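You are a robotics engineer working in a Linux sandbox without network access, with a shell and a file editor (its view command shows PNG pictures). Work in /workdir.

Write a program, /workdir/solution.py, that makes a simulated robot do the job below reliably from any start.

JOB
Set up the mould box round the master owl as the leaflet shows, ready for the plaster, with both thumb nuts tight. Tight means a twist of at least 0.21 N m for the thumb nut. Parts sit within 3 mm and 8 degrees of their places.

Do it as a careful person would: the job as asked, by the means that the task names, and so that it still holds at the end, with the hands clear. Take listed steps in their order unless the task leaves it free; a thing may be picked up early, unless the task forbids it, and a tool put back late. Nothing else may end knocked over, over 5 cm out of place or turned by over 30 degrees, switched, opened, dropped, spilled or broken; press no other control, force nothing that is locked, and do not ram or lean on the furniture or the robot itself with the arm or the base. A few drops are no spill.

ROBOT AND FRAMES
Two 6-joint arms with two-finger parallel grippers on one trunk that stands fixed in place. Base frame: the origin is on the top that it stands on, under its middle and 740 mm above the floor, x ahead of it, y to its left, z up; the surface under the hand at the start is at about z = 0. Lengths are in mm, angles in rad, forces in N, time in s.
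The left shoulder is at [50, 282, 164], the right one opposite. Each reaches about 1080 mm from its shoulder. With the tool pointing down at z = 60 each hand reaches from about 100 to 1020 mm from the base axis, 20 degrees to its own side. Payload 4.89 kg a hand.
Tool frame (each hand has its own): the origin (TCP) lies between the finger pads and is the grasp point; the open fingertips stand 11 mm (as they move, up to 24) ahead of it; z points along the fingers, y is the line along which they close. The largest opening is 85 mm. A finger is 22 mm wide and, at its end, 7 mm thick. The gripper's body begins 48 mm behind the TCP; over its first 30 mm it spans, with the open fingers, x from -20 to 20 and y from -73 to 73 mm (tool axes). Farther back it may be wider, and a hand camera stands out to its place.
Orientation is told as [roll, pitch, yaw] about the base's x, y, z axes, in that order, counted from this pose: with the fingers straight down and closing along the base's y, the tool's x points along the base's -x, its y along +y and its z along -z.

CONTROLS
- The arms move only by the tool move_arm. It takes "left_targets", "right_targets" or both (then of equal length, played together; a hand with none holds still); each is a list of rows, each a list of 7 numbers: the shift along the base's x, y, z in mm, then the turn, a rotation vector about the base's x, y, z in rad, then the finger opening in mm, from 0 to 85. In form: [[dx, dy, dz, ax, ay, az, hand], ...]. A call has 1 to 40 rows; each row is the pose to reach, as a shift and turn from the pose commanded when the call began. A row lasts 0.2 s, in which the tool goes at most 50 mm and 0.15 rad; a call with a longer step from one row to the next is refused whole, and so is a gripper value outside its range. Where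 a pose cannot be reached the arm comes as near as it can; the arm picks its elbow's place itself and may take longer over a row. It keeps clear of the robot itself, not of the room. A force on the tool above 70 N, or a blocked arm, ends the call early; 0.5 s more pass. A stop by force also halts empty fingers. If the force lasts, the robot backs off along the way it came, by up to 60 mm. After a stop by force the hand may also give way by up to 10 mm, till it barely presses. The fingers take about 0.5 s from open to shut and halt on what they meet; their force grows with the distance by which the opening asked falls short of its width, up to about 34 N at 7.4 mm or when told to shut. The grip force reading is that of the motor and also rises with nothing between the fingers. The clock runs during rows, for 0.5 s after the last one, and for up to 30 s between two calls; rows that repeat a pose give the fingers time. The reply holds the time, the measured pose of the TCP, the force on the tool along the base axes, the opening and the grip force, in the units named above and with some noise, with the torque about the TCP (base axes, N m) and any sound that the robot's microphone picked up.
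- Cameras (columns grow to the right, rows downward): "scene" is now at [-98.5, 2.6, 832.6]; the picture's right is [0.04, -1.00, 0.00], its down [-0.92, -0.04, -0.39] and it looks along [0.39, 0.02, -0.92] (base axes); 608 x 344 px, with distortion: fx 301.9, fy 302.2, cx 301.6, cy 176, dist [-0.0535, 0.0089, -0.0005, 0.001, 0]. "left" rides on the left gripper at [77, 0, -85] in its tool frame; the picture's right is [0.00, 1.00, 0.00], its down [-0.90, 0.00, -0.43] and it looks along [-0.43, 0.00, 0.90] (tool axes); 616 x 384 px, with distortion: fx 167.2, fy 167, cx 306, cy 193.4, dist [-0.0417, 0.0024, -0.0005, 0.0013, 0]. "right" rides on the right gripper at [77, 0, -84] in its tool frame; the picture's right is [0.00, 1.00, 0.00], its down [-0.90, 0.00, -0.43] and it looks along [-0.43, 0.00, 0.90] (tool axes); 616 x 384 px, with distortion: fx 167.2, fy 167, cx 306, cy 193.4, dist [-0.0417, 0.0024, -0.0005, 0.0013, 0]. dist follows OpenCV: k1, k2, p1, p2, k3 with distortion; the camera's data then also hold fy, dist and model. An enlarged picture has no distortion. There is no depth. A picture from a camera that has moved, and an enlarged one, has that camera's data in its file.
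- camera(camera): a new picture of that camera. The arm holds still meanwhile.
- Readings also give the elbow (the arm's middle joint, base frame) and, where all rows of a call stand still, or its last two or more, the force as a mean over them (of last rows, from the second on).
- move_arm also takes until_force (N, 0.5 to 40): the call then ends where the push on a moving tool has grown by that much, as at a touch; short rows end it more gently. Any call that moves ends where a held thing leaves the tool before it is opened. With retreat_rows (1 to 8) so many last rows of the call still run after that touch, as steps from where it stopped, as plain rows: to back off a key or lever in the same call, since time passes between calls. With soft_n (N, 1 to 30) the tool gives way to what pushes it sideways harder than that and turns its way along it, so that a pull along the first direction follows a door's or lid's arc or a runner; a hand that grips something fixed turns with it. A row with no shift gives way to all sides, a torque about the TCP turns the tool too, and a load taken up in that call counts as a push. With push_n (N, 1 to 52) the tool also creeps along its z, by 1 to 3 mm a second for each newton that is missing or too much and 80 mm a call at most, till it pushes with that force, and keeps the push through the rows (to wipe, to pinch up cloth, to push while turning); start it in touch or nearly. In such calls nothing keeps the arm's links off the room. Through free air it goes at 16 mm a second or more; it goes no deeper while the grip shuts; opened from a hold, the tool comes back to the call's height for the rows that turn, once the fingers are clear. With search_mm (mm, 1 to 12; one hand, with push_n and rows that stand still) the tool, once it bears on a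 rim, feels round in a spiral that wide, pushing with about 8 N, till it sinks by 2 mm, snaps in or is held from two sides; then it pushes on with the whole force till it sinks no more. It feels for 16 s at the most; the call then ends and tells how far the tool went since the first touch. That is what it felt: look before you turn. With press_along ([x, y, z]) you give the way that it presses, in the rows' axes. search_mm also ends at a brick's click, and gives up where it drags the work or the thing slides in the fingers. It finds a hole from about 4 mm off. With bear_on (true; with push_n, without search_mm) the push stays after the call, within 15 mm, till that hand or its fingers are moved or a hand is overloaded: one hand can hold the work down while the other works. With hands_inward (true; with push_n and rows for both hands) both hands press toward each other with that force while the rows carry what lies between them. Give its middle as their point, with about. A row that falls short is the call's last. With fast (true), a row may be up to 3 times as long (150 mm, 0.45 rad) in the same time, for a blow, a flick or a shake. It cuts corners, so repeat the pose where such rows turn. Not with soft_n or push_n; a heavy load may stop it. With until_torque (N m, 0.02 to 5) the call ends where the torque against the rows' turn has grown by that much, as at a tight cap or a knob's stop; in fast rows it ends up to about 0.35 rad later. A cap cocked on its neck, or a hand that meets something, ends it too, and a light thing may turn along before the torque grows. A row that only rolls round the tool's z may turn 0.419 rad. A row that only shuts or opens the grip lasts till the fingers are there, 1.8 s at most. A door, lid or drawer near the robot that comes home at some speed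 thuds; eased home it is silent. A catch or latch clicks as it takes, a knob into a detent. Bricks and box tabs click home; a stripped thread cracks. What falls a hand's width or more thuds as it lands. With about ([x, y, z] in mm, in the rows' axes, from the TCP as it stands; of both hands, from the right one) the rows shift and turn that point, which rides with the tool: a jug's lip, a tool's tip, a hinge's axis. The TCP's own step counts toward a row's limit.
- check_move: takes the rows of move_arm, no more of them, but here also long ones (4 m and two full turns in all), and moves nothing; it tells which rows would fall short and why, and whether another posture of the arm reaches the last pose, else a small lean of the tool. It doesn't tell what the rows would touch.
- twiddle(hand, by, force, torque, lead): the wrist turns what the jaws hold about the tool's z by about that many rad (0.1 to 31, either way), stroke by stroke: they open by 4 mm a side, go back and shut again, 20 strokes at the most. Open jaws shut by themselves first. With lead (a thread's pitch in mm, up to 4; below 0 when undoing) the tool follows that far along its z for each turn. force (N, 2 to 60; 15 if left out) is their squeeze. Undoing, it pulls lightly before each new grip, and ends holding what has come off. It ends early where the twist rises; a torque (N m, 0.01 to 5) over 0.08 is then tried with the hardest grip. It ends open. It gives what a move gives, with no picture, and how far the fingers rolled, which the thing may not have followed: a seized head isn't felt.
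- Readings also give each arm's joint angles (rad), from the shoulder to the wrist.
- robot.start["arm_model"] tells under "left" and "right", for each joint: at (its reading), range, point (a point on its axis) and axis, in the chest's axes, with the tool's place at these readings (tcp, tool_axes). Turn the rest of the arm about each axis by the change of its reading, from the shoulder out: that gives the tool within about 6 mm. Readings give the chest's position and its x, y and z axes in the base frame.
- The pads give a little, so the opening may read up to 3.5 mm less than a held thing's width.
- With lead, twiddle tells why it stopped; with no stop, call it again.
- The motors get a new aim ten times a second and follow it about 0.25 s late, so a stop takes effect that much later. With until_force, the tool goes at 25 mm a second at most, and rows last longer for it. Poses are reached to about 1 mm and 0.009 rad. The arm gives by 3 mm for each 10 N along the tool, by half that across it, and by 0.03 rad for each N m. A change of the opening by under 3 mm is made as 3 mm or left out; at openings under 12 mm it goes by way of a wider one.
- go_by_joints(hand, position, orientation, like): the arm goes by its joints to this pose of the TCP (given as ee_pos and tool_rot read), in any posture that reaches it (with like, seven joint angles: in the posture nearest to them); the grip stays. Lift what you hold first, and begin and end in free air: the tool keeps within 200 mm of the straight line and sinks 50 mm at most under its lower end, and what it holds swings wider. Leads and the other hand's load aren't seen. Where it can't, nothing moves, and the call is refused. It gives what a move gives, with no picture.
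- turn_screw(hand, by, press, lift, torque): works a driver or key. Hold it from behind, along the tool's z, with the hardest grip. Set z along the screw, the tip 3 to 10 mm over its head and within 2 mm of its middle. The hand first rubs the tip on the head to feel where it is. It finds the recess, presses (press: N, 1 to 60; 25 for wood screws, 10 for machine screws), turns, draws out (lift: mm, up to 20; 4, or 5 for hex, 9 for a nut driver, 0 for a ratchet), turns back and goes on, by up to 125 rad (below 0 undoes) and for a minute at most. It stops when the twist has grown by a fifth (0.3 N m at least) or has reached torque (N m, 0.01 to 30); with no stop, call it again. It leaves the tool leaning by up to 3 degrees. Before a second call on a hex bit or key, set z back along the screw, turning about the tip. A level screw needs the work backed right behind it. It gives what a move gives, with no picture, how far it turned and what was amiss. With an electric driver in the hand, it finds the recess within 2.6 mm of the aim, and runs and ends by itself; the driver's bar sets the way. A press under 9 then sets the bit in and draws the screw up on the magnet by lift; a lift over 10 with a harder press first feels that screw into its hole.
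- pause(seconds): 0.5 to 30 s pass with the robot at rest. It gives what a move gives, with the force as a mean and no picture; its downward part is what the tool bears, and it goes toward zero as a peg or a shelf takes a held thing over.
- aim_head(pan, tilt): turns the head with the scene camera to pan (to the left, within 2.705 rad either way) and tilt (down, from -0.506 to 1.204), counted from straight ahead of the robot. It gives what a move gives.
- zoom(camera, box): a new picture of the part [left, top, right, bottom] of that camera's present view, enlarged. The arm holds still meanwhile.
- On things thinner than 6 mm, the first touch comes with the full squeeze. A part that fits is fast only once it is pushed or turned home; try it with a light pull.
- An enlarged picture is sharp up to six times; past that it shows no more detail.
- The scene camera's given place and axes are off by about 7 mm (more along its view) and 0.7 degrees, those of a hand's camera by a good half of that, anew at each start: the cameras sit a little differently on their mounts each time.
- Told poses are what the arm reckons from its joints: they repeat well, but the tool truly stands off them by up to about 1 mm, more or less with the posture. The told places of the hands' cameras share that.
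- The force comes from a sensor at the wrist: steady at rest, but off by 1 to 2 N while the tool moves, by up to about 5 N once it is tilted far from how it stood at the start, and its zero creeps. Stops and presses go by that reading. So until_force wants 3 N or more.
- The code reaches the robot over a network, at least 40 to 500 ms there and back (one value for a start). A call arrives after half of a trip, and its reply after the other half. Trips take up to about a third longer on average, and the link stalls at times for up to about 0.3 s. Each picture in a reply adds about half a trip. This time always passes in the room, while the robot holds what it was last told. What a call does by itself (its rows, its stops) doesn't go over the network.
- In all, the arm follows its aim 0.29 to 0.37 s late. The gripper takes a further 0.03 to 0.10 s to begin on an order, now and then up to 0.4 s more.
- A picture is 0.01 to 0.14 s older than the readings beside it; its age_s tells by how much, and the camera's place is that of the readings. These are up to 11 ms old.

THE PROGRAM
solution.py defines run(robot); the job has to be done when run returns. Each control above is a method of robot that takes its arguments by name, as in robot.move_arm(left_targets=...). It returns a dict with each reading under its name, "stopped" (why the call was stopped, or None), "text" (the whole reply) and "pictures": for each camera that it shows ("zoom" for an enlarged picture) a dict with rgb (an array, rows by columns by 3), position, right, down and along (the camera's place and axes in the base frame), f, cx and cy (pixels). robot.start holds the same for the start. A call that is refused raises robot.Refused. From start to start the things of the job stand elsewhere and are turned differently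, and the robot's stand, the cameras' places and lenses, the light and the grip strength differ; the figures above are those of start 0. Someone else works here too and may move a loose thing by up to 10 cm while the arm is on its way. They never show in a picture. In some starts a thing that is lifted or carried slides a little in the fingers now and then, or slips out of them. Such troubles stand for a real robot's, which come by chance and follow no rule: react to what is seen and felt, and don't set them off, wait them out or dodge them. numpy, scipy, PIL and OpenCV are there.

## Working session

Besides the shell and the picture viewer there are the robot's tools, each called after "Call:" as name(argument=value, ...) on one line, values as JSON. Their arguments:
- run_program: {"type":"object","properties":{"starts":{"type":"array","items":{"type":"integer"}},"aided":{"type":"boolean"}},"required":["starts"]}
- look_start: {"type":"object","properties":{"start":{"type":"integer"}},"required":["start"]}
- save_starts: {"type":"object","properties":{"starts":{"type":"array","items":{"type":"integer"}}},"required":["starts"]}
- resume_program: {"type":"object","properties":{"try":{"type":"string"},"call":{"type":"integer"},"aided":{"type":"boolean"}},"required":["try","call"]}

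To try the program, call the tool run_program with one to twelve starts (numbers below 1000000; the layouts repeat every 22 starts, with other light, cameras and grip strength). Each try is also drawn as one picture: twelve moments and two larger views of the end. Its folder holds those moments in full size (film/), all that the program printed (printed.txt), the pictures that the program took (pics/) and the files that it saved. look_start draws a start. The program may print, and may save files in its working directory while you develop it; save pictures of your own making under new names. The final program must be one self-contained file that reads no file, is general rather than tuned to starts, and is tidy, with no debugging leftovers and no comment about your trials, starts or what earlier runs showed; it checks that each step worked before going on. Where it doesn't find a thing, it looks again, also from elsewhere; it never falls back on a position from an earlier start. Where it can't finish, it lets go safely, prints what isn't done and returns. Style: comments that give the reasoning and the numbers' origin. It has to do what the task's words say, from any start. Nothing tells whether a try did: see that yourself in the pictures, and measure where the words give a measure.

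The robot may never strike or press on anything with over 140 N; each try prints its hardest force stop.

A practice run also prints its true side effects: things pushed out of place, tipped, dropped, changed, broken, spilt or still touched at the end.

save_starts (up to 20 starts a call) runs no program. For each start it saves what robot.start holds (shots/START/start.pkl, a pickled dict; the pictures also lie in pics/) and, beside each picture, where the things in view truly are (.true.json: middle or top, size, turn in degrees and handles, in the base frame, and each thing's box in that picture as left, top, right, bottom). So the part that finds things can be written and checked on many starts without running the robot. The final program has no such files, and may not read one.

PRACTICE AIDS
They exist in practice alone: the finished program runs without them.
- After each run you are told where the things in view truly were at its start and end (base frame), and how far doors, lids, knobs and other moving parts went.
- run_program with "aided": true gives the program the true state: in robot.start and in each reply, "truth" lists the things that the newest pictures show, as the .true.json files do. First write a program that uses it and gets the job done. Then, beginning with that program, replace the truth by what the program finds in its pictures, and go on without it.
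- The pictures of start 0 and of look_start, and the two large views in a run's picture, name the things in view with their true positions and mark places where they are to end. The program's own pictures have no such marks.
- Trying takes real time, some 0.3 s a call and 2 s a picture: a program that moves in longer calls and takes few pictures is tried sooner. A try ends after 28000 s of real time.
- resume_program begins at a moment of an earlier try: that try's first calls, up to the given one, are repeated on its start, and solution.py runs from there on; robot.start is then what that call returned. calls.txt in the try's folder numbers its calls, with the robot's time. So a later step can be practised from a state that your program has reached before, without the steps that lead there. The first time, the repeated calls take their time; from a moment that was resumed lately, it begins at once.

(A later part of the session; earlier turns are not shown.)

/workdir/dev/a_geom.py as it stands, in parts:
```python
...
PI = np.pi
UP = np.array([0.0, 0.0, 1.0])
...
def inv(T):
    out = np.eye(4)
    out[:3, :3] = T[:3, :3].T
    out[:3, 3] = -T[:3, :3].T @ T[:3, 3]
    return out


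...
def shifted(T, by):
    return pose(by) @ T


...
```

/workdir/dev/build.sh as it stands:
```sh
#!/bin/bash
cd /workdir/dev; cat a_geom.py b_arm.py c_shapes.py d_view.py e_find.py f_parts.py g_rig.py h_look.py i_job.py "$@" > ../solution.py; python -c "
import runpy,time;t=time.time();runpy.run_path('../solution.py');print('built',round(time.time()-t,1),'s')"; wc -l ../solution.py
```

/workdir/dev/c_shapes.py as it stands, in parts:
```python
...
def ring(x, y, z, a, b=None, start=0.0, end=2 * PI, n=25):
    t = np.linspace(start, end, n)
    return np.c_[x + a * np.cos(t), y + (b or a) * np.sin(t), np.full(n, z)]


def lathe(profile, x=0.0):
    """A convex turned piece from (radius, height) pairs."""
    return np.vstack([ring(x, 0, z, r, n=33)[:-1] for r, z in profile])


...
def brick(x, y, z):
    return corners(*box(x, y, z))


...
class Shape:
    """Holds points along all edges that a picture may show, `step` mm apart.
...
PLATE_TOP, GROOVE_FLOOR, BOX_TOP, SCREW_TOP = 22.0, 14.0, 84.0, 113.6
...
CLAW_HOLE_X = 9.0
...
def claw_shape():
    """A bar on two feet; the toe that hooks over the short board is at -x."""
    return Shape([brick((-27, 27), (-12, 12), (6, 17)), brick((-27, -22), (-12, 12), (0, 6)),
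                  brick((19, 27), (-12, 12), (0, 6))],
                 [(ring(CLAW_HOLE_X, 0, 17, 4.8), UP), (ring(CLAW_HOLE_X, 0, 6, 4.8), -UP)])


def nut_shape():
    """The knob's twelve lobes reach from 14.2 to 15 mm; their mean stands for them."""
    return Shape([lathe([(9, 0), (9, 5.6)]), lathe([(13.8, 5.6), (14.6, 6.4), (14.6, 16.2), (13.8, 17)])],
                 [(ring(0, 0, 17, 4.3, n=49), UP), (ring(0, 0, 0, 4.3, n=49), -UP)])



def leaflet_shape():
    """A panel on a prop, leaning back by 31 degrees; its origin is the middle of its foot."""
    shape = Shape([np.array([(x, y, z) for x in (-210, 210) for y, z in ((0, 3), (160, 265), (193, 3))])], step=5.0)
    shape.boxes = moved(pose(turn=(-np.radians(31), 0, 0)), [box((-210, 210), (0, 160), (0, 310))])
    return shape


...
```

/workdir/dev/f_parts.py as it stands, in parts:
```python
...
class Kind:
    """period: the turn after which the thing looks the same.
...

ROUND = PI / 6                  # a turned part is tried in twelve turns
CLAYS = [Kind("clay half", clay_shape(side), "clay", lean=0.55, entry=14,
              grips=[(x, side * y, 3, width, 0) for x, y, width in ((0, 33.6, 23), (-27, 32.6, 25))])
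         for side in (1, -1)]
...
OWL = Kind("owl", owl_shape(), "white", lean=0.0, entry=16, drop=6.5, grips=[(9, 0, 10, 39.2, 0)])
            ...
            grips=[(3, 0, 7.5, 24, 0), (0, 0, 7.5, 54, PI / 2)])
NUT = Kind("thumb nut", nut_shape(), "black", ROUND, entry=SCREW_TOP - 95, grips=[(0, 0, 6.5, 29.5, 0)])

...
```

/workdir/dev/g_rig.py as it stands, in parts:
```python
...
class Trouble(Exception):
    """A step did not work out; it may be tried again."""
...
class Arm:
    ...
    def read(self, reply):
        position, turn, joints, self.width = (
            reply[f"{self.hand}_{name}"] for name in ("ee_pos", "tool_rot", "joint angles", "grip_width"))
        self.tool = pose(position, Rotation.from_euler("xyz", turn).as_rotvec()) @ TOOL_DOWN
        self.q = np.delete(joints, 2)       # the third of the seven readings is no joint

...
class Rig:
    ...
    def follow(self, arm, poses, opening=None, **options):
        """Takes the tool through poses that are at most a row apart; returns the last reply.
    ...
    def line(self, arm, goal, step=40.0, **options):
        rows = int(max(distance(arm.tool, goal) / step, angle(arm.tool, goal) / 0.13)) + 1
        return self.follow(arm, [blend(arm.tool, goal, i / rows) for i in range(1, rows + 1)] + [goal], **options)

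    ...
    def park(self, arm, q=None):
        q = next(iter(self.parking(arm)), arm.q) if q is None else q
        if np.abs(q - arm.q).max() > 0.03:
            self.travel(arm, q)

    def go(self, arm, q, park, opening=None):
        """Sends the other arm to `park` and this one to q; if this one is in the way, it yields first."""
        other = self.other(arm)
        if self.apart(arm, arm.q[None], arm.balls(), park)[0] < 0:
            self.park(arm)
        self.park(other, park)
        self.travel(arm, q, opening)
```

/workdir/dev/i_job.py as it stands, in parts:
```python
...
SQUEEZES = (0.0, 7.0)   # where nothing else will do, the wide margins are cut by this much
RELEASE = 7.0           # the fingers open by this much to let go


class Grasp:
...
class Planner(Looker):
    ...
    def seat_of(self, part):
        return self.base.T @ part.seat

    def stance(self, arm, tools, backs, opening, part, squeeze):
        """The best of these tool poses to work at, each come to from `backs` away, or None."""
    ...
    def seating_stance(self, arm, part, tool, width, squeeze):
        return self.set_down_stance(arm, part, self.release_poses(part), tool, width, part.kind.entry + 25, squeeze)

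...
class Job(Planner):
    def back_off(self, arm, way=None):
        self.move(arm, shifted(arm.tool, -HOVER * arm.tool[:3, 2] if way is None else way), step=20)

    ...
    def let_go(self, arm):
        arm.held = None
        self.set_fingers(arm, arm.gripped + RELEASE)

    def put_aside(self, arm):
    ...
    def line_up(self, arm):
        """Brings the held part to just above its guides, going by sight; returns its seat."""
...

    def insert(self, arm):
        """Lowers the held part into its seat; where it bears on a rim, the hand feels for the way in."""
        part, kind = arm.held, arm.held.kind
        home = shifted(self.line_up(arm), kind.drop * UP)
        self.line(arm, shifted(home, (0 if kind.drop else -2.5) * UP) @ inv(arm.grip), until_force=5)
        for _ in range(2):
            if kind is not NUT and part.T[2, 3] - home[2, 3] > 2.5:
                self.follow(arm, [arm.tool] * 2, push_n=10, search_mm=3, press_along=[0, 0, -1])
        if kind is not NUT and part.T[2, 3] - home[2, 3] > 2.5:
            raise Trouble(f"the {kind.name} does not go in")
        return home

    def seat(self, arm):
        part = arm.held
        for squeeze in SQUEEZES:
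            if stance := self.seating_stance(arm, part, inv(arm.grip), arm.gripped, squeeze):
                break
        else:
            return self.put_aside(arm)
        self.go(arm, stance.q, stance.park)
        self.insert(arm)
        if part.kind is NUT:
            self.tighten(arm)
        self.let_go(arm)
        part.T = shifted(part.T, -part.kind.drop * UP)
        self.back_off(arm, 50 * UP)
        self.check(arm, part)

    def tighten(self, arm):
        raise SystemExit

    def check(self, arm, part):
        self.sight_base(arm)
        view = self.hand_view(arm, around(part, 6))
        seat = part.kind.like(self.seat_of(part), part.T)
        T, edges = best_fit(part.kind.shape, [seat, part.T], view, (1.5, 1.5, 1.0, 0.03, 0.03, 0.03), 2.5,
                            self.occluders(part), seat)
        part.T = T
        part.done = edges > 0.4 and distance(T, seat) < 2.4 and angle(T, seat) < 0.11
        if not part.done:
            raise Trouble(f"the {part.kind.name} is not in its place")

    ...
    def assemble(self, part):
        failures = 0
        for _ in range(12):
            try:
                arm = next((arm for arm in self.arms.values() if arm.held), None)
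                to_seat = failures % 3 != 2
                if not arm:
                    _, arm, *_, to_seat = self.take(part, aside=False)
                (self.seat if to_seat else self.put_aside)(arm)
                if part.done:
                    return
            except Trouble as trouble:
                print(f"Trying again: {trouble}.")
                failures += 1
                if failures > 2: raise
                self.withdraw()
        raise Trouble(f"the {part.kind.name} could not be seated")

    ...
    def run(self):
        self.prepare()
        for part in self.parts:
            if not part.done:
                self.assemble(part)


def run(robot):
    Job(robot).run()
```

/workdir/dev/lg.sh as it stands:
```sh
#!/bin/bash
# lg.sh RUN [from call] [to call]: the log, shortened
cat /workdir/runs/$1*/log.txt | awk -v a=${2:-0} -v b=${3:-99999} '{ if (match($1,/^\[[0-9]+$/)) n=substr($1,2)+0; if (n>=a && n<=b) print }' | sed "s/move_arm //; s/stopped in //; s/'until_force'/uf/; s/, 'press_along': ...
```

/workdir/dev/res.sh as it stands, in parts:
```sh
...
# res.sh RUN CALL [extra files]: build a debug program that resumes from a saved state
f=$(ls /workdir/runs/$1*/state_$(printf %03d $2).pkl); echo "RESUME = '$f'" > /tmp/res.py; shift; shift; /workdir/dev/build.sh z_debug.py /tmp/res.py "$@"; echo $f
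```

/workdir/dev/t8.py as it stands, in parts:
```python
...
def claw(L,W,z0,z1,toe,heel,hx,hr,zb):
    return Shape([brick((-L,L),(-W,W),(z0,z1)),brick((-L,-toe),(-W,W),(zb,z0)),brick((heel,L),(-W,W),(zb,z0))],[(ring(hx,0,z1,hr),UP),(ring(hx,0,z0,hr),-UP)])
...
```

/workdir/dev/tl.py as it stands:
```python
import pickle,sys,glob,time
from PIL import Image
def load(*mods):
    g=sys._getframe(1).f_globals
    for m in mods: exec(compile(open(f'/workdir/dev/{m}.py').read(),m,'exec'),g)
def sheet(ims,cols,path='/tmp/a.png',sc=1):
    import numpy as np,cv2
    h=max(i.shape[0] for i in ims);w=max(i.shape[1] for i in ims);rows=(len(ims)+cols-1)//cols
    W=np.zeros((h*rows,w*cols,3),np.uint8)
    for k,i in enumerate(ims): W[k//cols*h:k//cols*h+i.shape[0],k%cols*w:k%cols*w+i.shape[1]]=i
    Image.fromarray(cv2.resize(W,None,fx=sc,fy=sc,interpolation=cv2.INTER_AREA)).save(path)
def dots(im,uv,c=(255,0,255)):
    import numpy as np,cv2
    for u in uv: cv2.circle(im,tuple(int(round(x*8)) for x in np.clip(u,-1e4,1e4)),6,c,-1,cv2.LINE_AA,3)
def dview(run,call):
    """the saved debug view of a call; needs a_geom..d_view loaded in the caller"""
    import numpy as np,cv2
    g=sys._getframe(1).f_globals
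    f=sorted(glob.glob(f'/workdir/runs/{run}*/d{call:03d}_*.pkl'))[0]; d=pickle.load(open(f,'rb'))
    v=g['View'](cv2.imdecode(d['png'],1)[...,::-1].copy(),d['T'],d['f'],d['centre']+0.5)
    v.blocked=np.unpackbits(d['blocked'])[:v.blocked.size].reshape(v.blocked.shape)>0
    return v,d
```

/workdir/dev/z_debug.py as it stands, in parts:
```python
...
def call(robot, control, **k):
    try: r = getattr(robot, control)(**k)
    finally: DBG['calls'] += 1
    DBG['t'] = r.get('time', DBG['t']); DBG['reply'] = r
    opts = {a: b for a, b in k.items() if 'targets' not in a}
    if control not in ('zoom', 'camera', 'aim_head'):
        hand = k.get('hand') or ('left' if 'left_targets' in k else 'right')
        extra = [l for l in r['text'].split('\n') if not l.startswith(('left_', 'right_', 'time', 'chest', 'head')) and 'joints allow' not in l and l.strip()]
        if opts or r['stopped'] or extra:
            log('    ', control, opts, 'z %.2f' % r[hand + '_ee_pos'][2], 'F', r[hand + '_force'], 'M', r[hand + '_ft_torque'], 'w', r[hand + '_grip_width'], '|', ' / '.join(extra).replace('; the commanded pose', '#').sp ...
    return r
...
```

View /tmp/a.png

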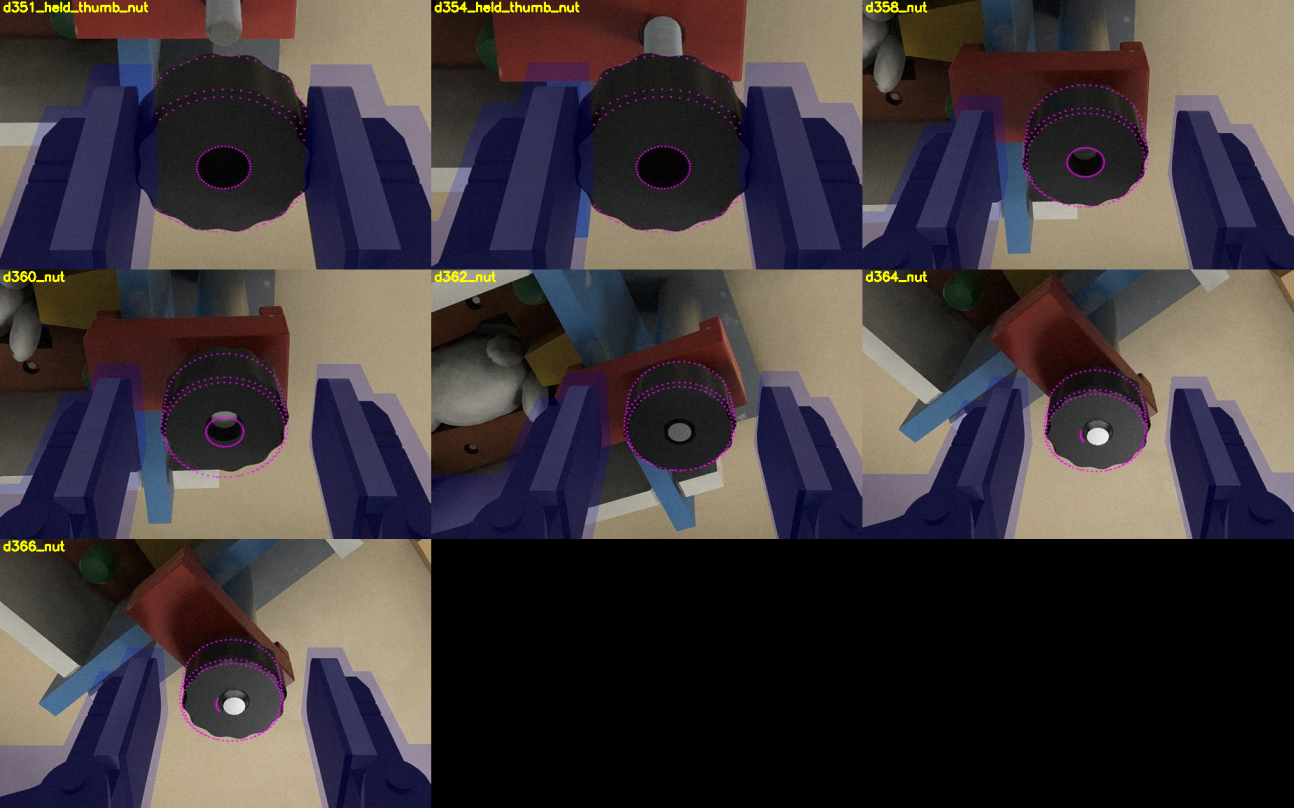

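```bash
cd /workdir/dev; python - <<'E'
import re
s=open('c_shapes.py').read()
s=s.replace('''    return Shape([brick((-27, 27), (-12, 12), (6, 17)), brick((-27, -22), (-12, 12), (0, 6)),
                  brick((19, 27), (-12, 12), (0, 6))],
                 [(ring(CLAW_HOLE_X, 0, 17, 4.8), UP), (ring(CLAW_HOLE_X, 0, 6, 4.8), -UP)])''','''    return Shape([brick((-26.9, 26.9), (-11.9, 11.9), (6, 17))]
                 + [brick((s * 20.1, s * 26.9), (-11.9, 11.9), (0, 6)) for s in (-1, 1)],
                 [(ring(CLAW_HOLE_X, 0, 17, 4.8), UP), (ring(CLAW_HOLE_X, 0, 6, 4.8), -UP)])''')
s=s.replace('''    return Shape([lathe([(9, 0), (9, 5.6)]), lathe([(13.8, 5.6), (14.6, 6.4), (14.6, 16.2), (13.8, 17)])],''','''    return Shape([lathe([(9, 0), (9, 6)]), lathe([(14.6, 6), (14.6, 17)])],''')
s=s.replace("\n\n\n\ndef leaflet_shape","\n\n\ndef leaflet_shape")
open('c_shapes.py','w').write(s)
s=open('f_parts.py').read()
s=s.replace('''NUT = Kind("thumb nut", nut_shape(), "black", ROUND, entry=SCREW_TOP - 95, grips=[(0, 0, 6.5, 29.5, 0)])''','''# A nut slides down its screw until the thread takes it, six turns above the claw.
NUT = Kind("thumb nut", nut_shape(), "black", ROUND, entry=SCREW_TOP - 95, drop=6 * PITCH,
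           grips=[(0, 0, 6.5, 29.5, 0)])''')
s=s.replace('''ROUND = PI / 6                  # a turned part is tried in twelve turns
''','''ROUND = PI / 6                  # a turned part is tried in twelve turns
PITCH = 1.25                    # the screws are M8
''')
open('f_parts.py','w').write(s)
s=open('i_job.py').read()
a=s.index('    def insert(self, arm):'); b=s.index('    def check(self')
s=s[:a]+'''    def insert(self, arm):
        """Lowers the held part into its seat; where it bears on a rim, the hand feels for the way in."""
        part, kind = arm.held, arm.held.kind
        home = shifted(self.line_up(arm), kind.drop * UP)
        self.line(arm, shifted(home, (0 if kind is OWL else -2.5) * UP) @ inv(arm.grip), until_force=5)
        for _ in range(2):
            if part.T[2, 3] - home[2, 3] > 2.5:
                self.follow(arm, [arm.tool] * 2, push_n=10, search_mm=3, press_along=[0, 0, -1])
        if part.T[2, 3] - home[2, 3] > 2.5:
            raise Trouble(f"the {kind.name} does not go in")

    def seat(self, arm):
        part = arm.held
        for squeeze in SQUEEZES:
            if stance := self.seating_stance(arm, part, inv(arm.grip), arm.gripped, squeeze):
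                break
        else:
            return self.put_aside(arm)
        self.go(arm, stance.q, stance.park)
        self.insert(arm)
        if part.kind is NUT:
            self.tighten(arm)
        else:
            self.let_go(arm)
            part.T = shifted(part.T, -part.kind.drop * UP)
        self.back_off(arm, 50 * UP)
        self.check(arm, part)

    def tighten(self, arm):
        """Runs the nut down until it has twice in a row stood the twist asked for. The hand ends open."""
        part, arm.held, stands = arm.held, None, 0
        for _ in range(7):                  # a call makes two and a half of the six turns
            reply = self.call("twiddle", hand=arm.hand, by=31, lead=PITCH, torque=TWIST)
            part.T, arm.opening = arm.tool @ arm.grip, arm.width
            stands = stands + 1 if "torque asked" in str(reply["stopped"]) else 0
            if stands == 2:
                return
            if part.T[2, 3] < self.seat_of(part)[2, 3] - 3:
                break
        raise Trouble("the thumb nut does not get tight")

'''+s[b:]
s=s.replace('''RELEASE = 7.0           # the fingers open by this much to let go
''','''RELEASE = 7.0           # the fingers open by this much to let go
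TWIST = 0.3             # N m: the 0.21 that is asked for, plus three times the sensor's noise
''')
s=s.replace('''                if failures > 2: raise
''','''                if failures > 3: raise
''')
s=s.replace('''                self.assemble(part)

''','''                self.assemble(part)
        for arm in self.arms.values():
            self.park(arm)

''')
open('i_job.py','w').write(s)
s=open('z_debug.py').read()
s=s.replace("        if opts or r['stopped'] or extra:","        if control == 'twiddle': extra.append(repr(r['stopped']))\n        if opts or r['stopped'] or extra:")
open('z_debug.py','w').write(s)
E
./build.sh z_debug.py
```

```text
built 1.3 s
1789 ../solution.py
```

Call:
run_program(starts=[1,2,4,5], aided=true)

```text
start 1: the program ran to its end; ended at 952 s after 513 calls; force stops 1, the hardest at 80 N; side effects: none; picture: runs/015_start1/film.png
truly, at the start (base frame, mm): mould base middle [253.0, 99.0, 57.0], turned -85.0 degrees; long mould board middle [327.0, 341.0, 41.0], turned -74.0 degrees; short mould board middle [239.0, 315.0, 37.0], turned -74.0 degrees; long mould board middle [372.0, 353.0, 41.0], turned -74.0 degrees; short mould board middle [283.0, 328.0, 37.0], turned -74.0 degrees; clay bed half middle [110.0, -84.0, 8.0], turned 14.0 degrees; clay bed half middle [116.0, -242.0, 8.0], turned 36.0 degrees; master owl middle [389.0, 139.0, 19.0], turned 80.0 degrees; pouring plug middle [116.0, 10.0, 13.0], turned -150.0 degrees; register stud middle [217.0, -213.0, 12.0], turned 127.0 degrees; register stud middle [246.0, -399.0, 12.0], turned 30.0 degrees; register stud middle [405.0, -13.0, 12.0], turned 44.0 degrees; clamp claw middle [334.0, -255.0, 9.0], turned -110.0 degrees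; clamp claw middle [300.0, -349.0, 9.0], turned -99.0 degrees; thumb nut middle [104.0, 216.0, 9.0], turned -66.0 degrees; thumb nut middle [34.0, 171.0, 9.0], turned 21.0 degrees
truly, at the end (base frame, mm): mould base middle [257.0, 50.0, 57.0], turned -84.0 degrees; long mould board middle [208.0, 45.0, 49.0], turned 96.0 degrees; short mould board middle [249.0, 124.0, 53.0], turned 6.0 degrees; long mould board middle [307.0, 55.0, 49.0], turned 96.0 degrees; short mould board middle [266.0, -23.0, 53.0], turned -174.0 degrees; clay bed half middle [234.0, 47.0, 30.0], turned -84.0 degrees; clay bed half middle [280.0, 52.0, 30.0], turned -83.0 degrees; master owl middle [256.0, 61.0, 41.0], turned -81.0 degrees; pouring plug middle [262.0, 1.0, 35.0], turned -83.0 degrees; register stud middle [296.0, 4.0, 40.0], turned -134.0 degrees; register stud middle [273.0, 105.0, 46.0], turned 111.0 degrees; register stud middle [231.0, 103.0, 46.0], turned -122.0 degrees; clamp claw middle [265.0, -38.0, 87.0], turned -80.0 degrees; clamp claw middle [247.0, 138.0, 87.0], turned 95.0 degrees; thumb nut middle [104.0, 216.0, 9.0], turned -66.0 degrees; thumb nut middle [268.0, -47.0, 104.0], turned -131.0 degrees
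Trying again: the fingers closed to 0.0 mm on the claw.
Trying again: the thumb nut does not get tight.
Trying again: the base is not where it was.
Trying again: the thumb nut slipped out of the hand.
Trying again: not found: thumb nut.
[513] <run_path>.Trouble: not found: thumb nut
[513] END 951 s xxxxxxxxxxxxxx..

start 2: the program ran to its end; ended at 1107 s after 504 calls; force stops 0; side effects: none; picture: runs/015_start2/film.png
truly, at the start (base frame, mm): mould base middle [312.0, -56.0, 57.0], turned -106.0 degrees; long mould board middle [300.0, 219.0, 41.0], turned -75.0 degrees; short mould board middle [211.0, 195.0, 37.0], turned -75.0 degrees; long mould board middle [344.0, 231.0, 41.0], turned -75.0 degrees; short mould board middle [255.0, 207.0, 37.0], turned -75.0 degrees; clay bed half middle [247.0, -370.0, 8.0], turned -179.0 degrees; clay bed half middle [38.0, -216.0, 8.0], turned 67.0 degrees; master owl middle [362.0, -250.0, 19.0], turned -90.0 degrees; pouring plug middle [343.0, -551.0, 13.0], turned -39.0 degrees; register stud middle [281.0, -283.0, 12.0], turned 160.0 degrees; register stud middle [325.0, -424.0, 12.0], turned -20.0 degrees; register stud middle [544.0, -415.0, 12.0], turned 170.0 degrees; clamp claw middle [376.0, -372.0, 9.0], turned -149.0 degrees; clamp claw middle [395.0, -464.0, 9.0], turned -92.0 degrees; thumb nut middle [415.0, 142.0, 9.0], turned -109.0 degrees; thumb nut middle [215.0, 324.0, 9.0], turned -31.0 degrees
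truly, at the end (base frame, mm): mould base middle [309.0, -78.0, 57.0], turned -106.0 degrees; long mould board middle [260.0, -64.0, 49.0], turned -106.0 degrees; long mould board middle [356.0, -92.0, 49.0], turned 74.0 degrees; short mould board middle [288.0, -149.0, 53.0], turned -16.0 degrees; clay bed half middle [287.0, -71.0, 30.0], turned -106.0 degrees; clay bed half middle [331.0, -83.0, 30.0], turned -106.0 degrees; master owl middle [313.0, -65.0, 41.0], turned -107.0 degrees; pouring plug middle [294.0, -125.0, 35.0], turned -107.0 degrees; register stud middle [327.0, -133.0, 44.0], turned -11.0 degrees; register stud middle [292.0, -16.0, 40.0], turned -19.0 degrees; register stud middle [286.0, -68.0, 45.0], turned -46.0 degrees; clamp claw middle [285.0, -163.0, 87.0], turned -105.0 degrees; clamp claw middle [333.0, 7.0, 87.0], turned 75.0 degrees; thumb nut middle [415.0, 142.0, 9.0], turned -109.0 degrees; stud block middle [442.0, -295.0, 8.0], turned -90.0 degrees
Trying again: the fingers closed to 0.0 mm on the claw.
Trying again: the thumb nut is not in its place.
Trying again: the thumb nut slipped out of the hand.
Trying again: not found: thumb nut.
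Trying again: not found: thumb nut.
[504] <run_path>.Trouble: not found: thumb nut
[504] END 1106 s xxxxxxxxxxxxxx..

start 4: the program ran to its end; ended at 500 s after 346 calls; force stops 0; side effects: none; picture: runs/015_start4/film.png
truly, at the start (base frame, mm): mould base middle [271.0, 27.0, 57.0], turned -84.0 degrees; long mould board middle [269.0, 279.0, 41.0], turned -65.0 degrees; short mould board middle [186.0, 240.0, 37.0], turned -65.0 degrees; long mould board middle [311.0, 298.0, 41.0], turned -65.0 degrees; short mould board middle [228.0, 259.0, 37.0], turned -65.0 degrees; clay bed half middle [95.0, -136.0, 8.0], turned -38.0 degrees; clay bed half middle [232.0, -296.0, 8.0], turned -99.0 degrees; master owl middle [292.0, -161.0, 19.0], turned -108.0 degrees; pouring plug middle [311.0, -304.0, 13.0], turned -91.0 degrees; register stud middle [466.0, -289.0, 12.0], turned 25.0 degrees; register stud middle [362.0, -128.0, 12.0], turned -143.0 degrees; register stud middle [212.0, -163.0, 12.0], turned -89.0 degrees; register stud middle [567.0, -253.0, 12.0], turned -155.0 degrees; clamp claw middle [231.0, -453.0, 9.0], turned -170.0 degrees; thumb nut middle [86.0, 63.0, 9.0], turned 47.0 degrees; thumb nut middle [-12.0, 237.0, 9.0], turned -18.0 degrees
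truly, at the end (base frame, mm): mould base middle [271.0, 27.0, 57.0], turned -84.0 degrees; long mould board middle [163.0, 8.0, 15.0], turned 96.0 degrees; short mould board middle [263.0, 101.0, 53.0], turned 6.0 degrees; long mould board middle [321.0, 32.0, 49.0], turned 96.0 degrees; short mould board middle [279.0, -46.0, 53.0], turned -174.0 degrees; clay bed half middle [249.0, 25.0, 30.0], turned -83.0 degrees; clay bed half middle [294.0, 29.0, 30.0], turned -84.0 degrees; master owl middle [270.0, 39.0, 41.0], turned -85.0 degrees; pouring plug middle [276.0, -23.0, 35.0], turned -84.0 degrees; register stud middle [244.0, -26.0, 40.0], turned 90.0 degrees; register stud middle [233.0, 77.0, 40.0], turned -131.0 degrees; clamp claw middle [231.0, -453.0, 9.0], turned -170.0 degrees; clamp claw middle [280.0, -62.0, 87.0], turned -84.0 degrees; thumb nut middle [-12.0, 237.0, 9.0], turned -18.0 degrees; stud block middle [392.0, -245.0, 8.0], turned -90.0 degrees
Trying again: the short board does not go in.
Trying again: the left arm did not get there: None.
Trying again: the left arm did not get there: None.
Trying again: the left arm did not get there: None.
Trying again: the left arm did not get there: None.
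[346] <run_path>.Trouble: the left arm did not get there: None
[346] END 500 s xxxxxxxxxxxxx...

start 5: the program ran to its end; ended at 837 s after 443 calls; force stops 0; side effects: none; picture: runs/015_start5/film.png
truly, at the start (base frame, mm): mould base middle [359.0, -1.0, 57.0], turned -67.0 degrees; long mould board middle [440.0, 308.0, 41.0], turned -68.0 degrees; short mould board middle [354.0, 273.0, 37.0], turned -68.0 degrees; long mould board middle [482.0, 325.0, 41.0], turned -68.0 degrees; short mould board middle [397.0, 291.0, 37.0], turned -68.0 degrees; clay bed half middle [21.0, -153.0, 8.0], turned 149.0 degrees; clay bed half middle [143.0, -19.0, 8.0], turned -99.0 degrees; master owl middle [266.0, -226.0, 19.0], turned 16.0 degrees; pouring plug middle [201.0, -350.0, 13.0], turned -139.0 degrees; register stud middle [255.0, -361.0, 12.0], turned -179.0 degrees; register stud middle [521.0, -323.0, 12.0], turned -86.0 degrees; register stud middle [349.0, -304.0, 12.0], turned 119.0 degrees; register stud middle [511.0, -248.0, 12.0], turned 36.0 degrees; clamp claw middle [-6.0, -261.0, 9.0], turned -54.0 degrees; clamp claw middle [350.0, -386.0, 9.0], turned 119.0 degrees; thumb nut middle [74.0, 53.0, 9.0], turned -111.0 degrees
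truly, at the end (base frame, mm): mould base middle [359.0, -1.0, 57.0], turned -67.0 degrees; long mould board middle [313.0, -21.0, 49.0], turned -67.0 degrees; short mould board middle [331.0, 67.0, 53.0], turned 24.0 degrees; long mould board middle [405.0, 18.0, 49.0], turned -67.0 degrees; short mould board middle [388.0, -70.0, 53.0], turned -157.0 degrees; clay bed half middle [338.0, -10.0, 30.0], turned -67.0 degrees; clay bed half middle [380.0, 7.0, 30.0], turned -67.0 degrees; master owl middle [355.0, 9.0, 41.0], turned -68.0 degrees; pouring plug middle [379.0, -48.0, 35.0], turned -67.0 degrees; register stud middle [307.0, 35.0, 40.0], turned -66.0 degrees; register stud middle [348.0, -60.0, 40.0], turned 146.0 degrees; register stud middle [409.0, -35.0, 40.0], turned 4.0 degrees; clamp claw middle [325.0, 81.0, 87.0], turned 113.0 degrees; clamp claw middle [393.0, -84.0, 87.0], turned -67.0 degrees; thumb nut middle [74.0, 53.0, 9.0], turned -111.0 degrees; thumb nut middle [397.0, -92.0, 104.0], turned 27.0 degrees
Trying again: the hand did not get down to the claw.
Trying again: the thumb nut does not stay put.
Trying again: the thumb nut does not stay put.
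Trying again: the thumb nut does not stay put.
Trying again: the thumb nut does not stay put.
[443] <run_path>.Trouble: the thumb nut does not stay put
[443] END 837 s xxxxxxxxxxxxxxx.
```

```bash
cd /workdir/dev; W=210 ./lg.sh 015_start1 | grep -E "CHECK|TROUBLE|plan|search|let go|twiddle|free place|table" | awk '!/plan/ || !seen[$5 $6 $7]++' | head -90
```

```text
[24 41s] table [-122.47 -497.92 693.85 694.44] base [252.85 97.72] -84.8
[54 72s] plan 1.3s 0 clay half [ 130. -261. 0.] ('left', 'lean', 0.0, 'open', 39, 'park', [-1.4, 1.6], 'seat')
[74 115s] let go at (-0.25 0.13 0.16 | 0 0 -1)
[78 118s] CHECK 0 clay half True (-0.50 -0.04 0.05 | 3 -0 -2) e 0.98
[78 118s] plan 0.2s 1 clay half [105. -63. -0.] ('left', 'lean', 0.0, 'open', 39, 'park', [-1.4, 1.6], 'seat')
[94 146s] let go at (-0.05 -0.09 -0.05 | 2 -1 1)
[98 149s] CHECK 1 clay half True (-0.20 -0.19 0.10 | 1 1 5) e 0.96
[98 149s] plan 0.2s 2 owl [388. 137. -0.] ('left', 'lean', 0.0, 'open', 55.2, 'park', [-1.4, 1.6], 'seat')
[101 156s] plan 0.1s 2 owl [390. 137. -0.] ('left', 'lean', 0.0, 'open', 55.2, 'park', [-1.4, 1.6], 'seat')
[105 166s] free place 0.7s [411.89 149.05 0. ]
[109 172s] let go at (-24.68 163.07 -21.57 | 1 -2 3052)
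[111 175s] plan 0.1s 2 owl [412. 149. 0.] ('left', 'lean', 0.0, 'open', 55.2, 'park', [-1.4, 1.6], 'seat')
[128 202s] let go at (0.56 0.25 6.96 | 7 -8 4)
[132 204s] CHECK 2 owl True (-0.66 -0.10 1.42 | 5 43 48) e 0.73
[132 204s] plan 0.5s 3 plug [116. 9. -0.] ('left', 'lean', 0.26, 'open', 41.4, 'park', [-1.4, 1.6], 'ASIDE')
[138 218s] free place 0.5s [111.89 119.62 0. ]
[142 225s] let go at (-84.41 -138.33 -21.99 | 1 1 -1661)
[144 228s] plan 0.2s 3 plug [112. 120. 0.] ('left', 'lean', 0.0, 'open', 41.4, 'park', [-1.4, 1.6], 'seat')
[158 249s] let go at (-0.24 0.16 0.12 | -0 3 2)
[162 253s] CHECK 3 plug True (0.60 0.14 -0.91 | 15 -11 12) e 1.00
[162 253s] plan 0.2s 4 stud [ 249. -174. -0.] ('left', 'lean', 0.0, 'open', 30.8, 'park', [-1.4, 1.6], 'seat')
[178 282s] {'push_n': 10, 'search_mm': 3} z 64.20 F [0.0, 0.7, 1.0] M [-0.07, 0.03, 0.0] w 14.9 | went: [-0.5, 0.0, -10.0] / row 2: it sank and bears again, or is held from two sides
[178 282s] let go at (0.07 0.22 -0.09 | 2 3 -0)
[182 285s] CHECK 4 stud True (0.05 0.38 0.95 | -2 -1 -0) e 0.99
[182 285s] plan 0.1s 5 stud [ 218. -214. -0.] ('left', 'lean', 0.0, 'open', 30.8, 'park', [-1.4, 1.6], 'seat')
[198 310s] let go at (1.02 0.11 0.61 | -1 -5 -0)
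[202 313s] CHECK 5 stud True (0.71 0.22 0.92 | -3 2 0) e 0.98
[202 313s] plan 0.1s 6 stud [404. -14. -0.] ('left', 'lean', 0.0, 'open', 30.8, 'park', [-1.4, 1.6], 'seat')
[204 316s] plan 0.2s 6 stud [405. -15. -0.] ('left', 'lean', 0.0, 'open', 30.8, 'park', [-1.4, 1.6], 'seat')
[218 336s] let go at (-0.43 -0.03 0.08 | -3 -1 -0)
[222 339s] CHECK 6 stud True (-0.16 0.02 0.64 | 0 -19 0) e 1.00
[222 339s] plan 0.2s 7 stud [ 247. -400. -0.] ('left', 'lean', 0.0, 'open', 30.8, 'park', [0.0, 0.5], 'seat')
[237 369s] let go at (0.02 0.98 0.59 | 6 2 -0)
[241 372s] CHECK 7 stud True (-0.35 0.39 0.63 | -7 11 0) e 0.98
[241 372s] plan 0.3s 8 long board [371. 352. 6.] ('left', 'lean', 0.0, 'open', 24, 'park', [0.0, 0.5], 'seat')
[258 402s] let go at (-0.15 -0.34 0.81 | -2 4 3)
[262 405s] CHECK 8 long board True (-0.94 0.17 0.25 | 3 10 3) e 0.94
[262 405s] plan 0.3s 9 long board [327. 339. 6.] ('left', 'lean', 0.0, 'open', 24, 'park', [0.0, 0.5], 'seat')
[279 434s] let go at (-0.18 -0.11 0.77 | 0 8 3)
[283 437s] CHECK 9 long board True (0.06 0.11 1.02 | -1 6 1) e 0.96
[283 437s] plan 0.2s 10 short board [283. 327. 6.] ('left', 'lean', 0.0, 'open', 24, 'park', [0.0, 0.5], 'seat')
[299 465s] let go at (0.03 -0.36 1.21 | -4 2 3)
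[303 468s] CHECK 10 short board True (-1.41 -0.12 0.67 | 3 13 5) e 1.00
[303 468s] plan 0.2s 11 short board [239. 314. 6.] ('left', 'lean', 0.0, 'open', 24, 'park', [0.0, 0.5], 'seat')
[319 496s] let go at (0.04 0.15 0.82 | -3 0 -3)
[323 499s] CHECK 11 short board True (-0.53 0.16 0.67 | -2 17 -4) e 1.00
[323 499s] plan 0.3s 12 claw [ 335. -256. -0.] ('left', 'lean', 0.0, 'open', 70, 'park', [0.0, 0.5], 'seat')
[329 513s] TROUBLE the fingers closed to 0.0 mm on the claw
[349 550s] let go at (0.41 0.10 -0.68 | 1 -4 2)
[353 553s] CHECK 12 claw True (0.19 0.21 -0.62 | 16 -0 7) e 1.00
[353 553s] plan 0.3s 13 claw [ 301. -350. -0.] ('left', 'lean', 0.0, 'open', 70, 'park', [0.0, 0.5], 'seat')
[370 586s] let go at (0.02 0.37 -0.76 | -3 2 3)
[374 589s] CHECK 13 claw True (0.26 0.38 -0.55 | -12 -6 4) e 0.99
[374 589s] plan 0.4s 14 thumb nut [ 34. 169. 0.] ('left', 'lean', 0.0, 'open', 45.5, 'park', [0.0, 0.5], 'seat')
[391 619s] {'push_n': 10, 'search_mm': 3} z 132.90 F [0.2, -0.3, 0.6] M [-0.03, 0.0, 0.02] w 29.0 | went: [1.2, -0.4, -11.5] / row 2: it sank and bears again, or is held from two sides
[392 684s] twiddle {'hand': 'left', 'by': 31, 'lead': 1.25, 'torque': 0.3} z 129.70 F [-0.3, 0.1, -0.6] M [-0.01, -0.05, -0.04] w 44.6 | fingers rolled: 18.675 / strokes: 7 / None
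[393 745s] twiddle {'hand': 'left', 'by': 31, 'lead': 1.25, 'torque': 0.3} z 125.50 F [-0.2, 0.5, -0.9] M [-0.08, -0.04, -0.02] w 44.6 | fingers rolled: 15.708 / strokes: 6 / None
[393 745s] TROUBLE the thumb nut does not get tight
[402 762s] TROUBLE the base is not where it was
[402 762s] free place 0.6s [252.53 -92.92 0. ]
[403 765s] TROUBLE the thumb nut slipped out of the hand
[513 951s] TROUBLE not found: thumb nut
 self.search([part], near=part.last_place)
 File "solution.py", line 1242, in search
```

View /workdir/runs/015_start1/film.png

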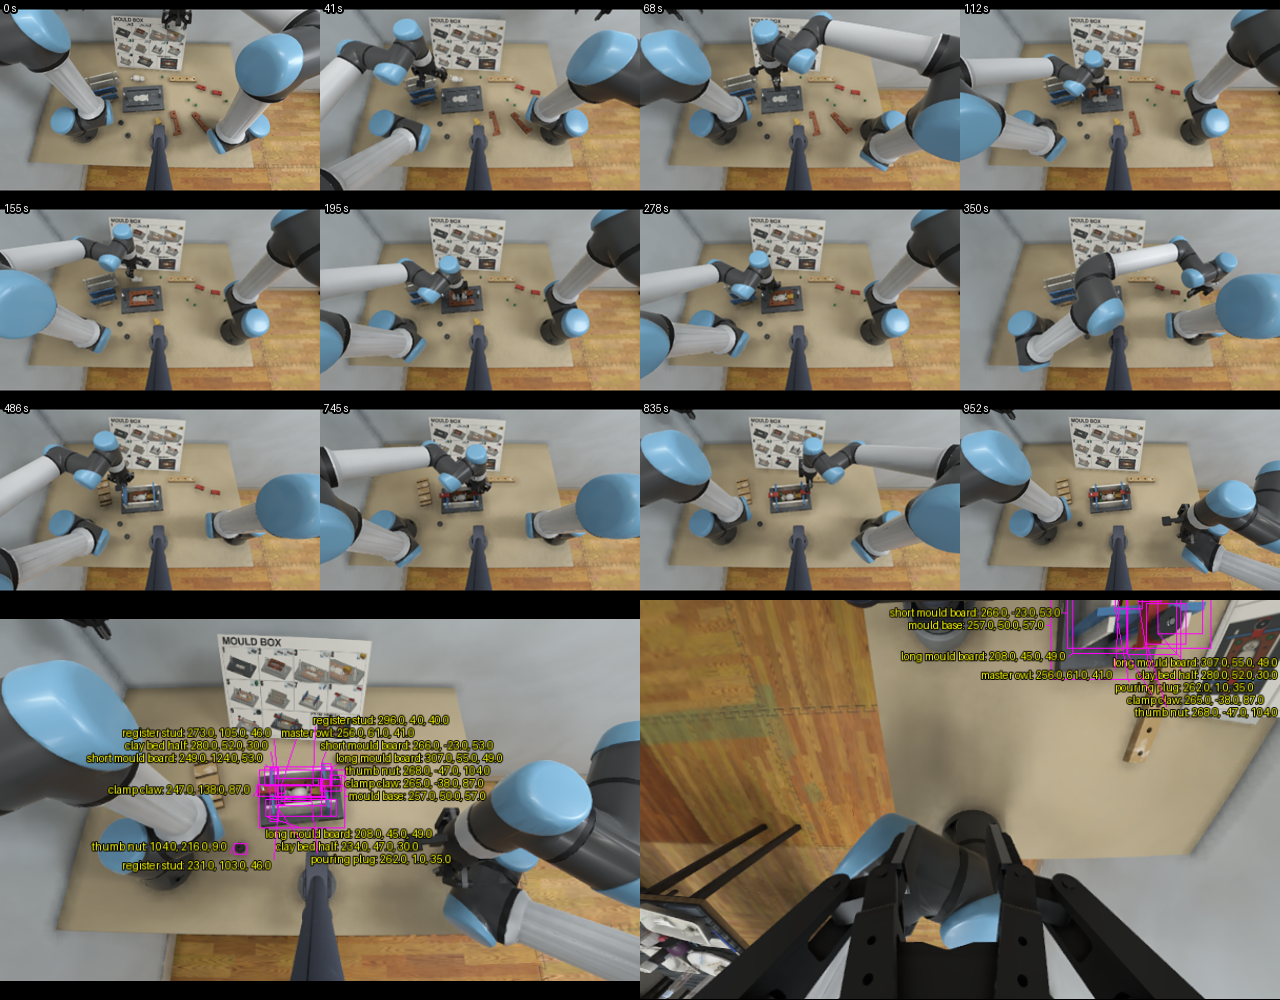

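```bash
cd /workdir/dev; W=230 ./lg.sh 015_start1 374 404; echo; W=230 ./lg.sh 015_start2 | grep -A32 "14 thumb nut" | head -44
```

```text
[374 589s] CHECK 13 claw True (0.26 0.38 -0.55 | -12 -6 4) e 0.99
[374 589s] plan 0.4s 14 thumb nut [ 34. 169. 0.] ('left', 'lean', 0.0, 'open', 45.5, 'park', [0.0, 0.5], 'seat')
[376 593s] sight thumb nut (-0.35 0.46 -0.00 | 0 -0 0) q 0.81
[376 593s] plan 0.5s 14 thumb nut [ 33. 170. -0.] ('left', 'lean', 0.0, 'open', 45.5, 'park', [0.0, 0.5], 'seat')
[378 599s] {uf: 5} z 30.50 F [-0.3, -0.2, -0.6] M [0.02, -0.05, -0.02] w 45.9 | 
[379 601s] grip 29.0 24.5 [0.0, -0.3, -0.5]
[382 605s] base (-0.01 -0.48 -0.35 | -1 1 -1) z -0.03 e 0.80
[383 605s] held (-2.78 -0.80 3.96 | 1 13 1) e 0.76 w 29.0 off seat (2.57 -2.41 46.86 | 3 8 -0)
[385 608s] base (-0.08 0.09 -0.10 | 2 -0 0) z -0.13 e 0.92
[386 608s] held (0.66 -0.00 -0.25 | -0 4 0) e 0.74 w 29.0 off seat (-0.64 0.48 26.38 | 5 3 -0)
[389 613s] lined up (0.20 -0.61 20.59 | -4 6 0)
[390 615s] {uf: 5} z 144.40 F [-0.1, -0.1, 0.3] M [-0.01, -0.08, -0.02] w 29.0 | row 1: TOUCH
[391 619s] {'push_n': 10, 'search_mm': 3} z 132.90 F [0.2, -0.3, 0.6] M [-0.03, 0.0, 0.02] w 29.0 | went: [1.2, -0.4, -11.5] / row 2: it sank and bears again, or is held from two sides
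[392 684s] twiddle {'hand': 'left', 'by': 31, 'lead': 1.25, 'torque': 0.3} z 129.70 F [-0.3, 0.1, -0.6] M [-0.01, -0.05, -0.04] w 44.6 | fingers rolled: 18.675 / strokes: 7 / None
[393 745s] twiddle {'hand': 'left', 'by': 31, 'lead': 1.25, 'torque': 0.3} z 125.50 F [-0.2, 0.5, -0.9] M [-0.08, -0.04, -0.02] w 44.6 | fingers rolled: 15.708 / strokes: 6 / None
[393 745s] TROUBLE the thumb nut does not get tight
[394 748s] {uf: 15} z 175.70 F [-0.3, 0.1, -1.2] M [-0.02, -0.05, -0.03] w 44.6 | 
[394 748s] plan 0.2s 14 thumb nut [259. 2. 91.] ('left', 'lean', 0.0, 'open', 45.5, 'park', [0.0, 0.5], 'seat')
[396 751s] sight thumb nut (-0.49 4.21 0.07 | -0 -0 0) q 0.74
[396 751s] plan 0.2s 14 thumb nut [260. -2. 91.] ('left', 'lean', 0.0, 'open', 45.5, 'park', [0.0, 0.5], 'seat')
[398 757s] {uf: 5} z 122.60 F [-0.2, 0.0, -0.4] M [0.0, -0.04, -0.01] w 44.6 | 
[399 758s] grip 29.0 24.6 [-0.4, -0.5, -0.5]
[402 762s] TROUBLE the base is not where it was
[402 762s] base (0.00 0.00 0.00 | 0 0 0) z -0.13 e 0.30
[402 762s] lined up (-0.86 3.95 55.42 | 16 2 -0)
[402 762s] free place 0.6s [252.53 -92.92 0. ]
[403 765s] {} z 118.20 F [-0.2, -1.6, 2.3] M [-0.03, -0.02, -0.05] w 0.0 | stops so far: 1, the hardest at 80 N / row 5: the force on the tool passed its limit at 80 N (the readings are from after the stop)
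[403 765s] TROUBLE the thumb nut slipped out of the hand
[404 768s] {uf: 15} z 167.20 F [-0.4, 0.1, -0.7] M [-0.01, -0.07, -0.03] w 0.0 | stops so far: 1, the hardest at 80 N
[404 768s] look_at [259.32 -73.21 0. ]

[358 596s] plan 0.2s 14 thumb nut [216. 323. -0.] ('right', 'lean', 0.0, 'open', 45.5, 'park', [0.0, 0.5], 'seat')
[360 600s] sight thumb nut (0.18 2.35 0.00 | -0 -0 -0) q 0.81
[360 600s] plan 0.1s 14 thumb nut [216. 325. 0.] ('right', 'lean', 0.0, 'open', 45.5, 'park', [0.0, 0.5], 'seat')
[362 606s] {uf: 5} z 30.80 F [0.0, 0.5, 0.3] M [-0.08, -0.01, 0.02] w 45.9 | 
[363 608s] grip 28.7 30.2 [-0.4, 0.7, 0.4]
[366 614s] base (0.09 -0.27 -0.25 | -0 -0 1) z -0.03 e 0.87
[367 614s] held (-1.38 -0.75 -0.65 | 1 108 -0) e 0.77 w 28.7 off seat (2.27 -1.20 51.29 | -90 -55 -2)
[369 617s] base (-0.24 -0.15 -0.21 | -1 1 -0) z -0.24 e 0.88
[370 617s] held (0.25 0.11 -0.24 | -0 -21 1) e 0.84 w 28.7 off seat (0.08 0.40 26.63 | 19 8 -0)
[373 622s] lined up (0.26 0.44 20.51 | 5 -6 0)
[374 623s] {uf: 5} z 144.60 F [-0.3, 0.4, -0.4] M [-0.05, -0.04, 0.01] w 28.7 | row 1: TOUCH
[375 628s] {'push_n': 10, 'search_mm': 3} z 133.10 F [0.2, 0.8, 2.0] M [-0.14, -0.09, 0.02] w 28.7 | went: [-0.2, -1.6, -11.6] / row 2: it sank and bears again, or is held from two sides
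[376 695s] twiddle {'hand': 'right', 'by': 31, 'lead': 1.25, 'torque': 0.3} z 129.30 F [-1.2, -0.5, -0.5] M [0.08, -0.17, -0.01] w 44.6 | fingers rolled: 19.722 / strokes: 7 / None
[377 758s] twiddle {'hand': 'right', 'by': 31, 'lead': 1.25, 'torque': 0.3} z 127.00 F [-1.0, 0.4, -0.3] M [-0.05, -0.15, 0.0] w 44.6 | fingers rolled: 15.708 / strokes: 6 / None
[378 782s] twiddle {'hand': 'right', 'by': 31, 'lead': 1.25, 'torque': 0.3} z 126.60 F [0.0, 0.6, -0.6] M [-0.06, -0.02, 0.01] w 44.6 | fingers rolled: 2.251 / strokes: 3 / stopped: the twist at the wrist rose to the torque asked 
[379 794s] twiddle {'hand': 'right', 'by': 31, 'lead': 1.25, 'torque': 0.3} z 126.80 F [-1.2, 0.9, -0.5] M [-0.13, -0.16, -0.01] w 44.6 | fingers rolled: 0.0 / strokes: 2 / stopped: the twist at the wrist rose to the torque asked 
[381 796s] base (0.54 -0.66 0.45 | -1 -0 -8) z 0.21 e 0.96
[382 796s] TROUBLE the thumb nut is not in its place
[382 796s] CHECK 14 thumb nut False (0.98 -2.40 1.36 | -134 -27 -2) e 0.68
[382 796s] plan 0.2s 14 thumb nut [ 283. -148. 97.] ('right', 'lean', 0.0, 'open', 45.5, 'park', [0.0, 0.5], 'seat')
[384 798s] sight thumb nut (-0.41 0.34 -0.14 | 2 0 0) q 0.69
[384 798s] plan 0.2s 14 thumb nut [ 283. -148. 96.] ('right', 'lean', 0.0, 'open', 45.5, 'park', [0.0, 0.5], 'seat')
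[386 805s] {uf: 5} z 126.70 F [-0.6, -0.2, -0.4] M [0.04, -0.08, 0.0] w 44.6 | 
[387 807s] grip 29.0 29.3 [-4.1, -3.4, 0.7]
[388 808s] {} z 195.90 F [-0.8, 0.3, -0.1] M [-0.02, -0.11, 0.01] w 0.0 | row 5: the held thing left the tool
[388 808s] TROUBLE the thumb nut slipped out of the hand
[388 808s] look_at [ 289.57 -154.61 0. ]
[390 813s] survey 0.1s found [] missing ['thumb nut']
[401 822s] survey 0.6s found [] missing ['thumb nut']
[401 822s] look_at [ 293.11 -413.17 0. ]
[403 832s] survey 0.1s found [] missing ['thumb nut']
[403 832s] look_at [ 93.11 -13.17 0. ]
[406 842s] survey 0.0s found [] missing ['thumb nut']
[406 842s] look_at [ 193.11 -443.17 0. ]
[409 851s] survey 0.0s found [] missing ['thumb nut']
[409 851s] look_at [73.11 36.83 0. ]
[412 863s] survey 0.0s found [] missing ['thumb nut']
[412 863s] look_at [ 83.11 -543.17 0. ]
[416 876s] survey 0.0s found [] missing ['thumb nut']
[416 876s] look_at [173.11 316.83 0. ]
[419 887s] survey 0.0s found [] missing ['thumb nut']
[419 887s] look_at [393.11 66.83 0. ]
[422 895s] survey 0.0s found [] missing ['thumb nut']
[422 895s] look_at [ 23.11 -533.17 0. ]
```

```bash
cd /workdir/dev; python - <<'E'
from tl import *
import numpy as np,cv2
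fs=['015_start1/d376_sight_thumb_nut','015_start1/d383_held_thumb_nut','015_start1/d386_held_thumb_nut','015_start2/d367_held_thumb_nut','015_start2/d370_held_thumb_nut','015_start2/d382_check_thumb_nut']
sheet([np.array(Image.open('/workdir/runs/'+f+'.jpg')) for f in fs],3,sc=.8)
E
```

```text
(no output)
```

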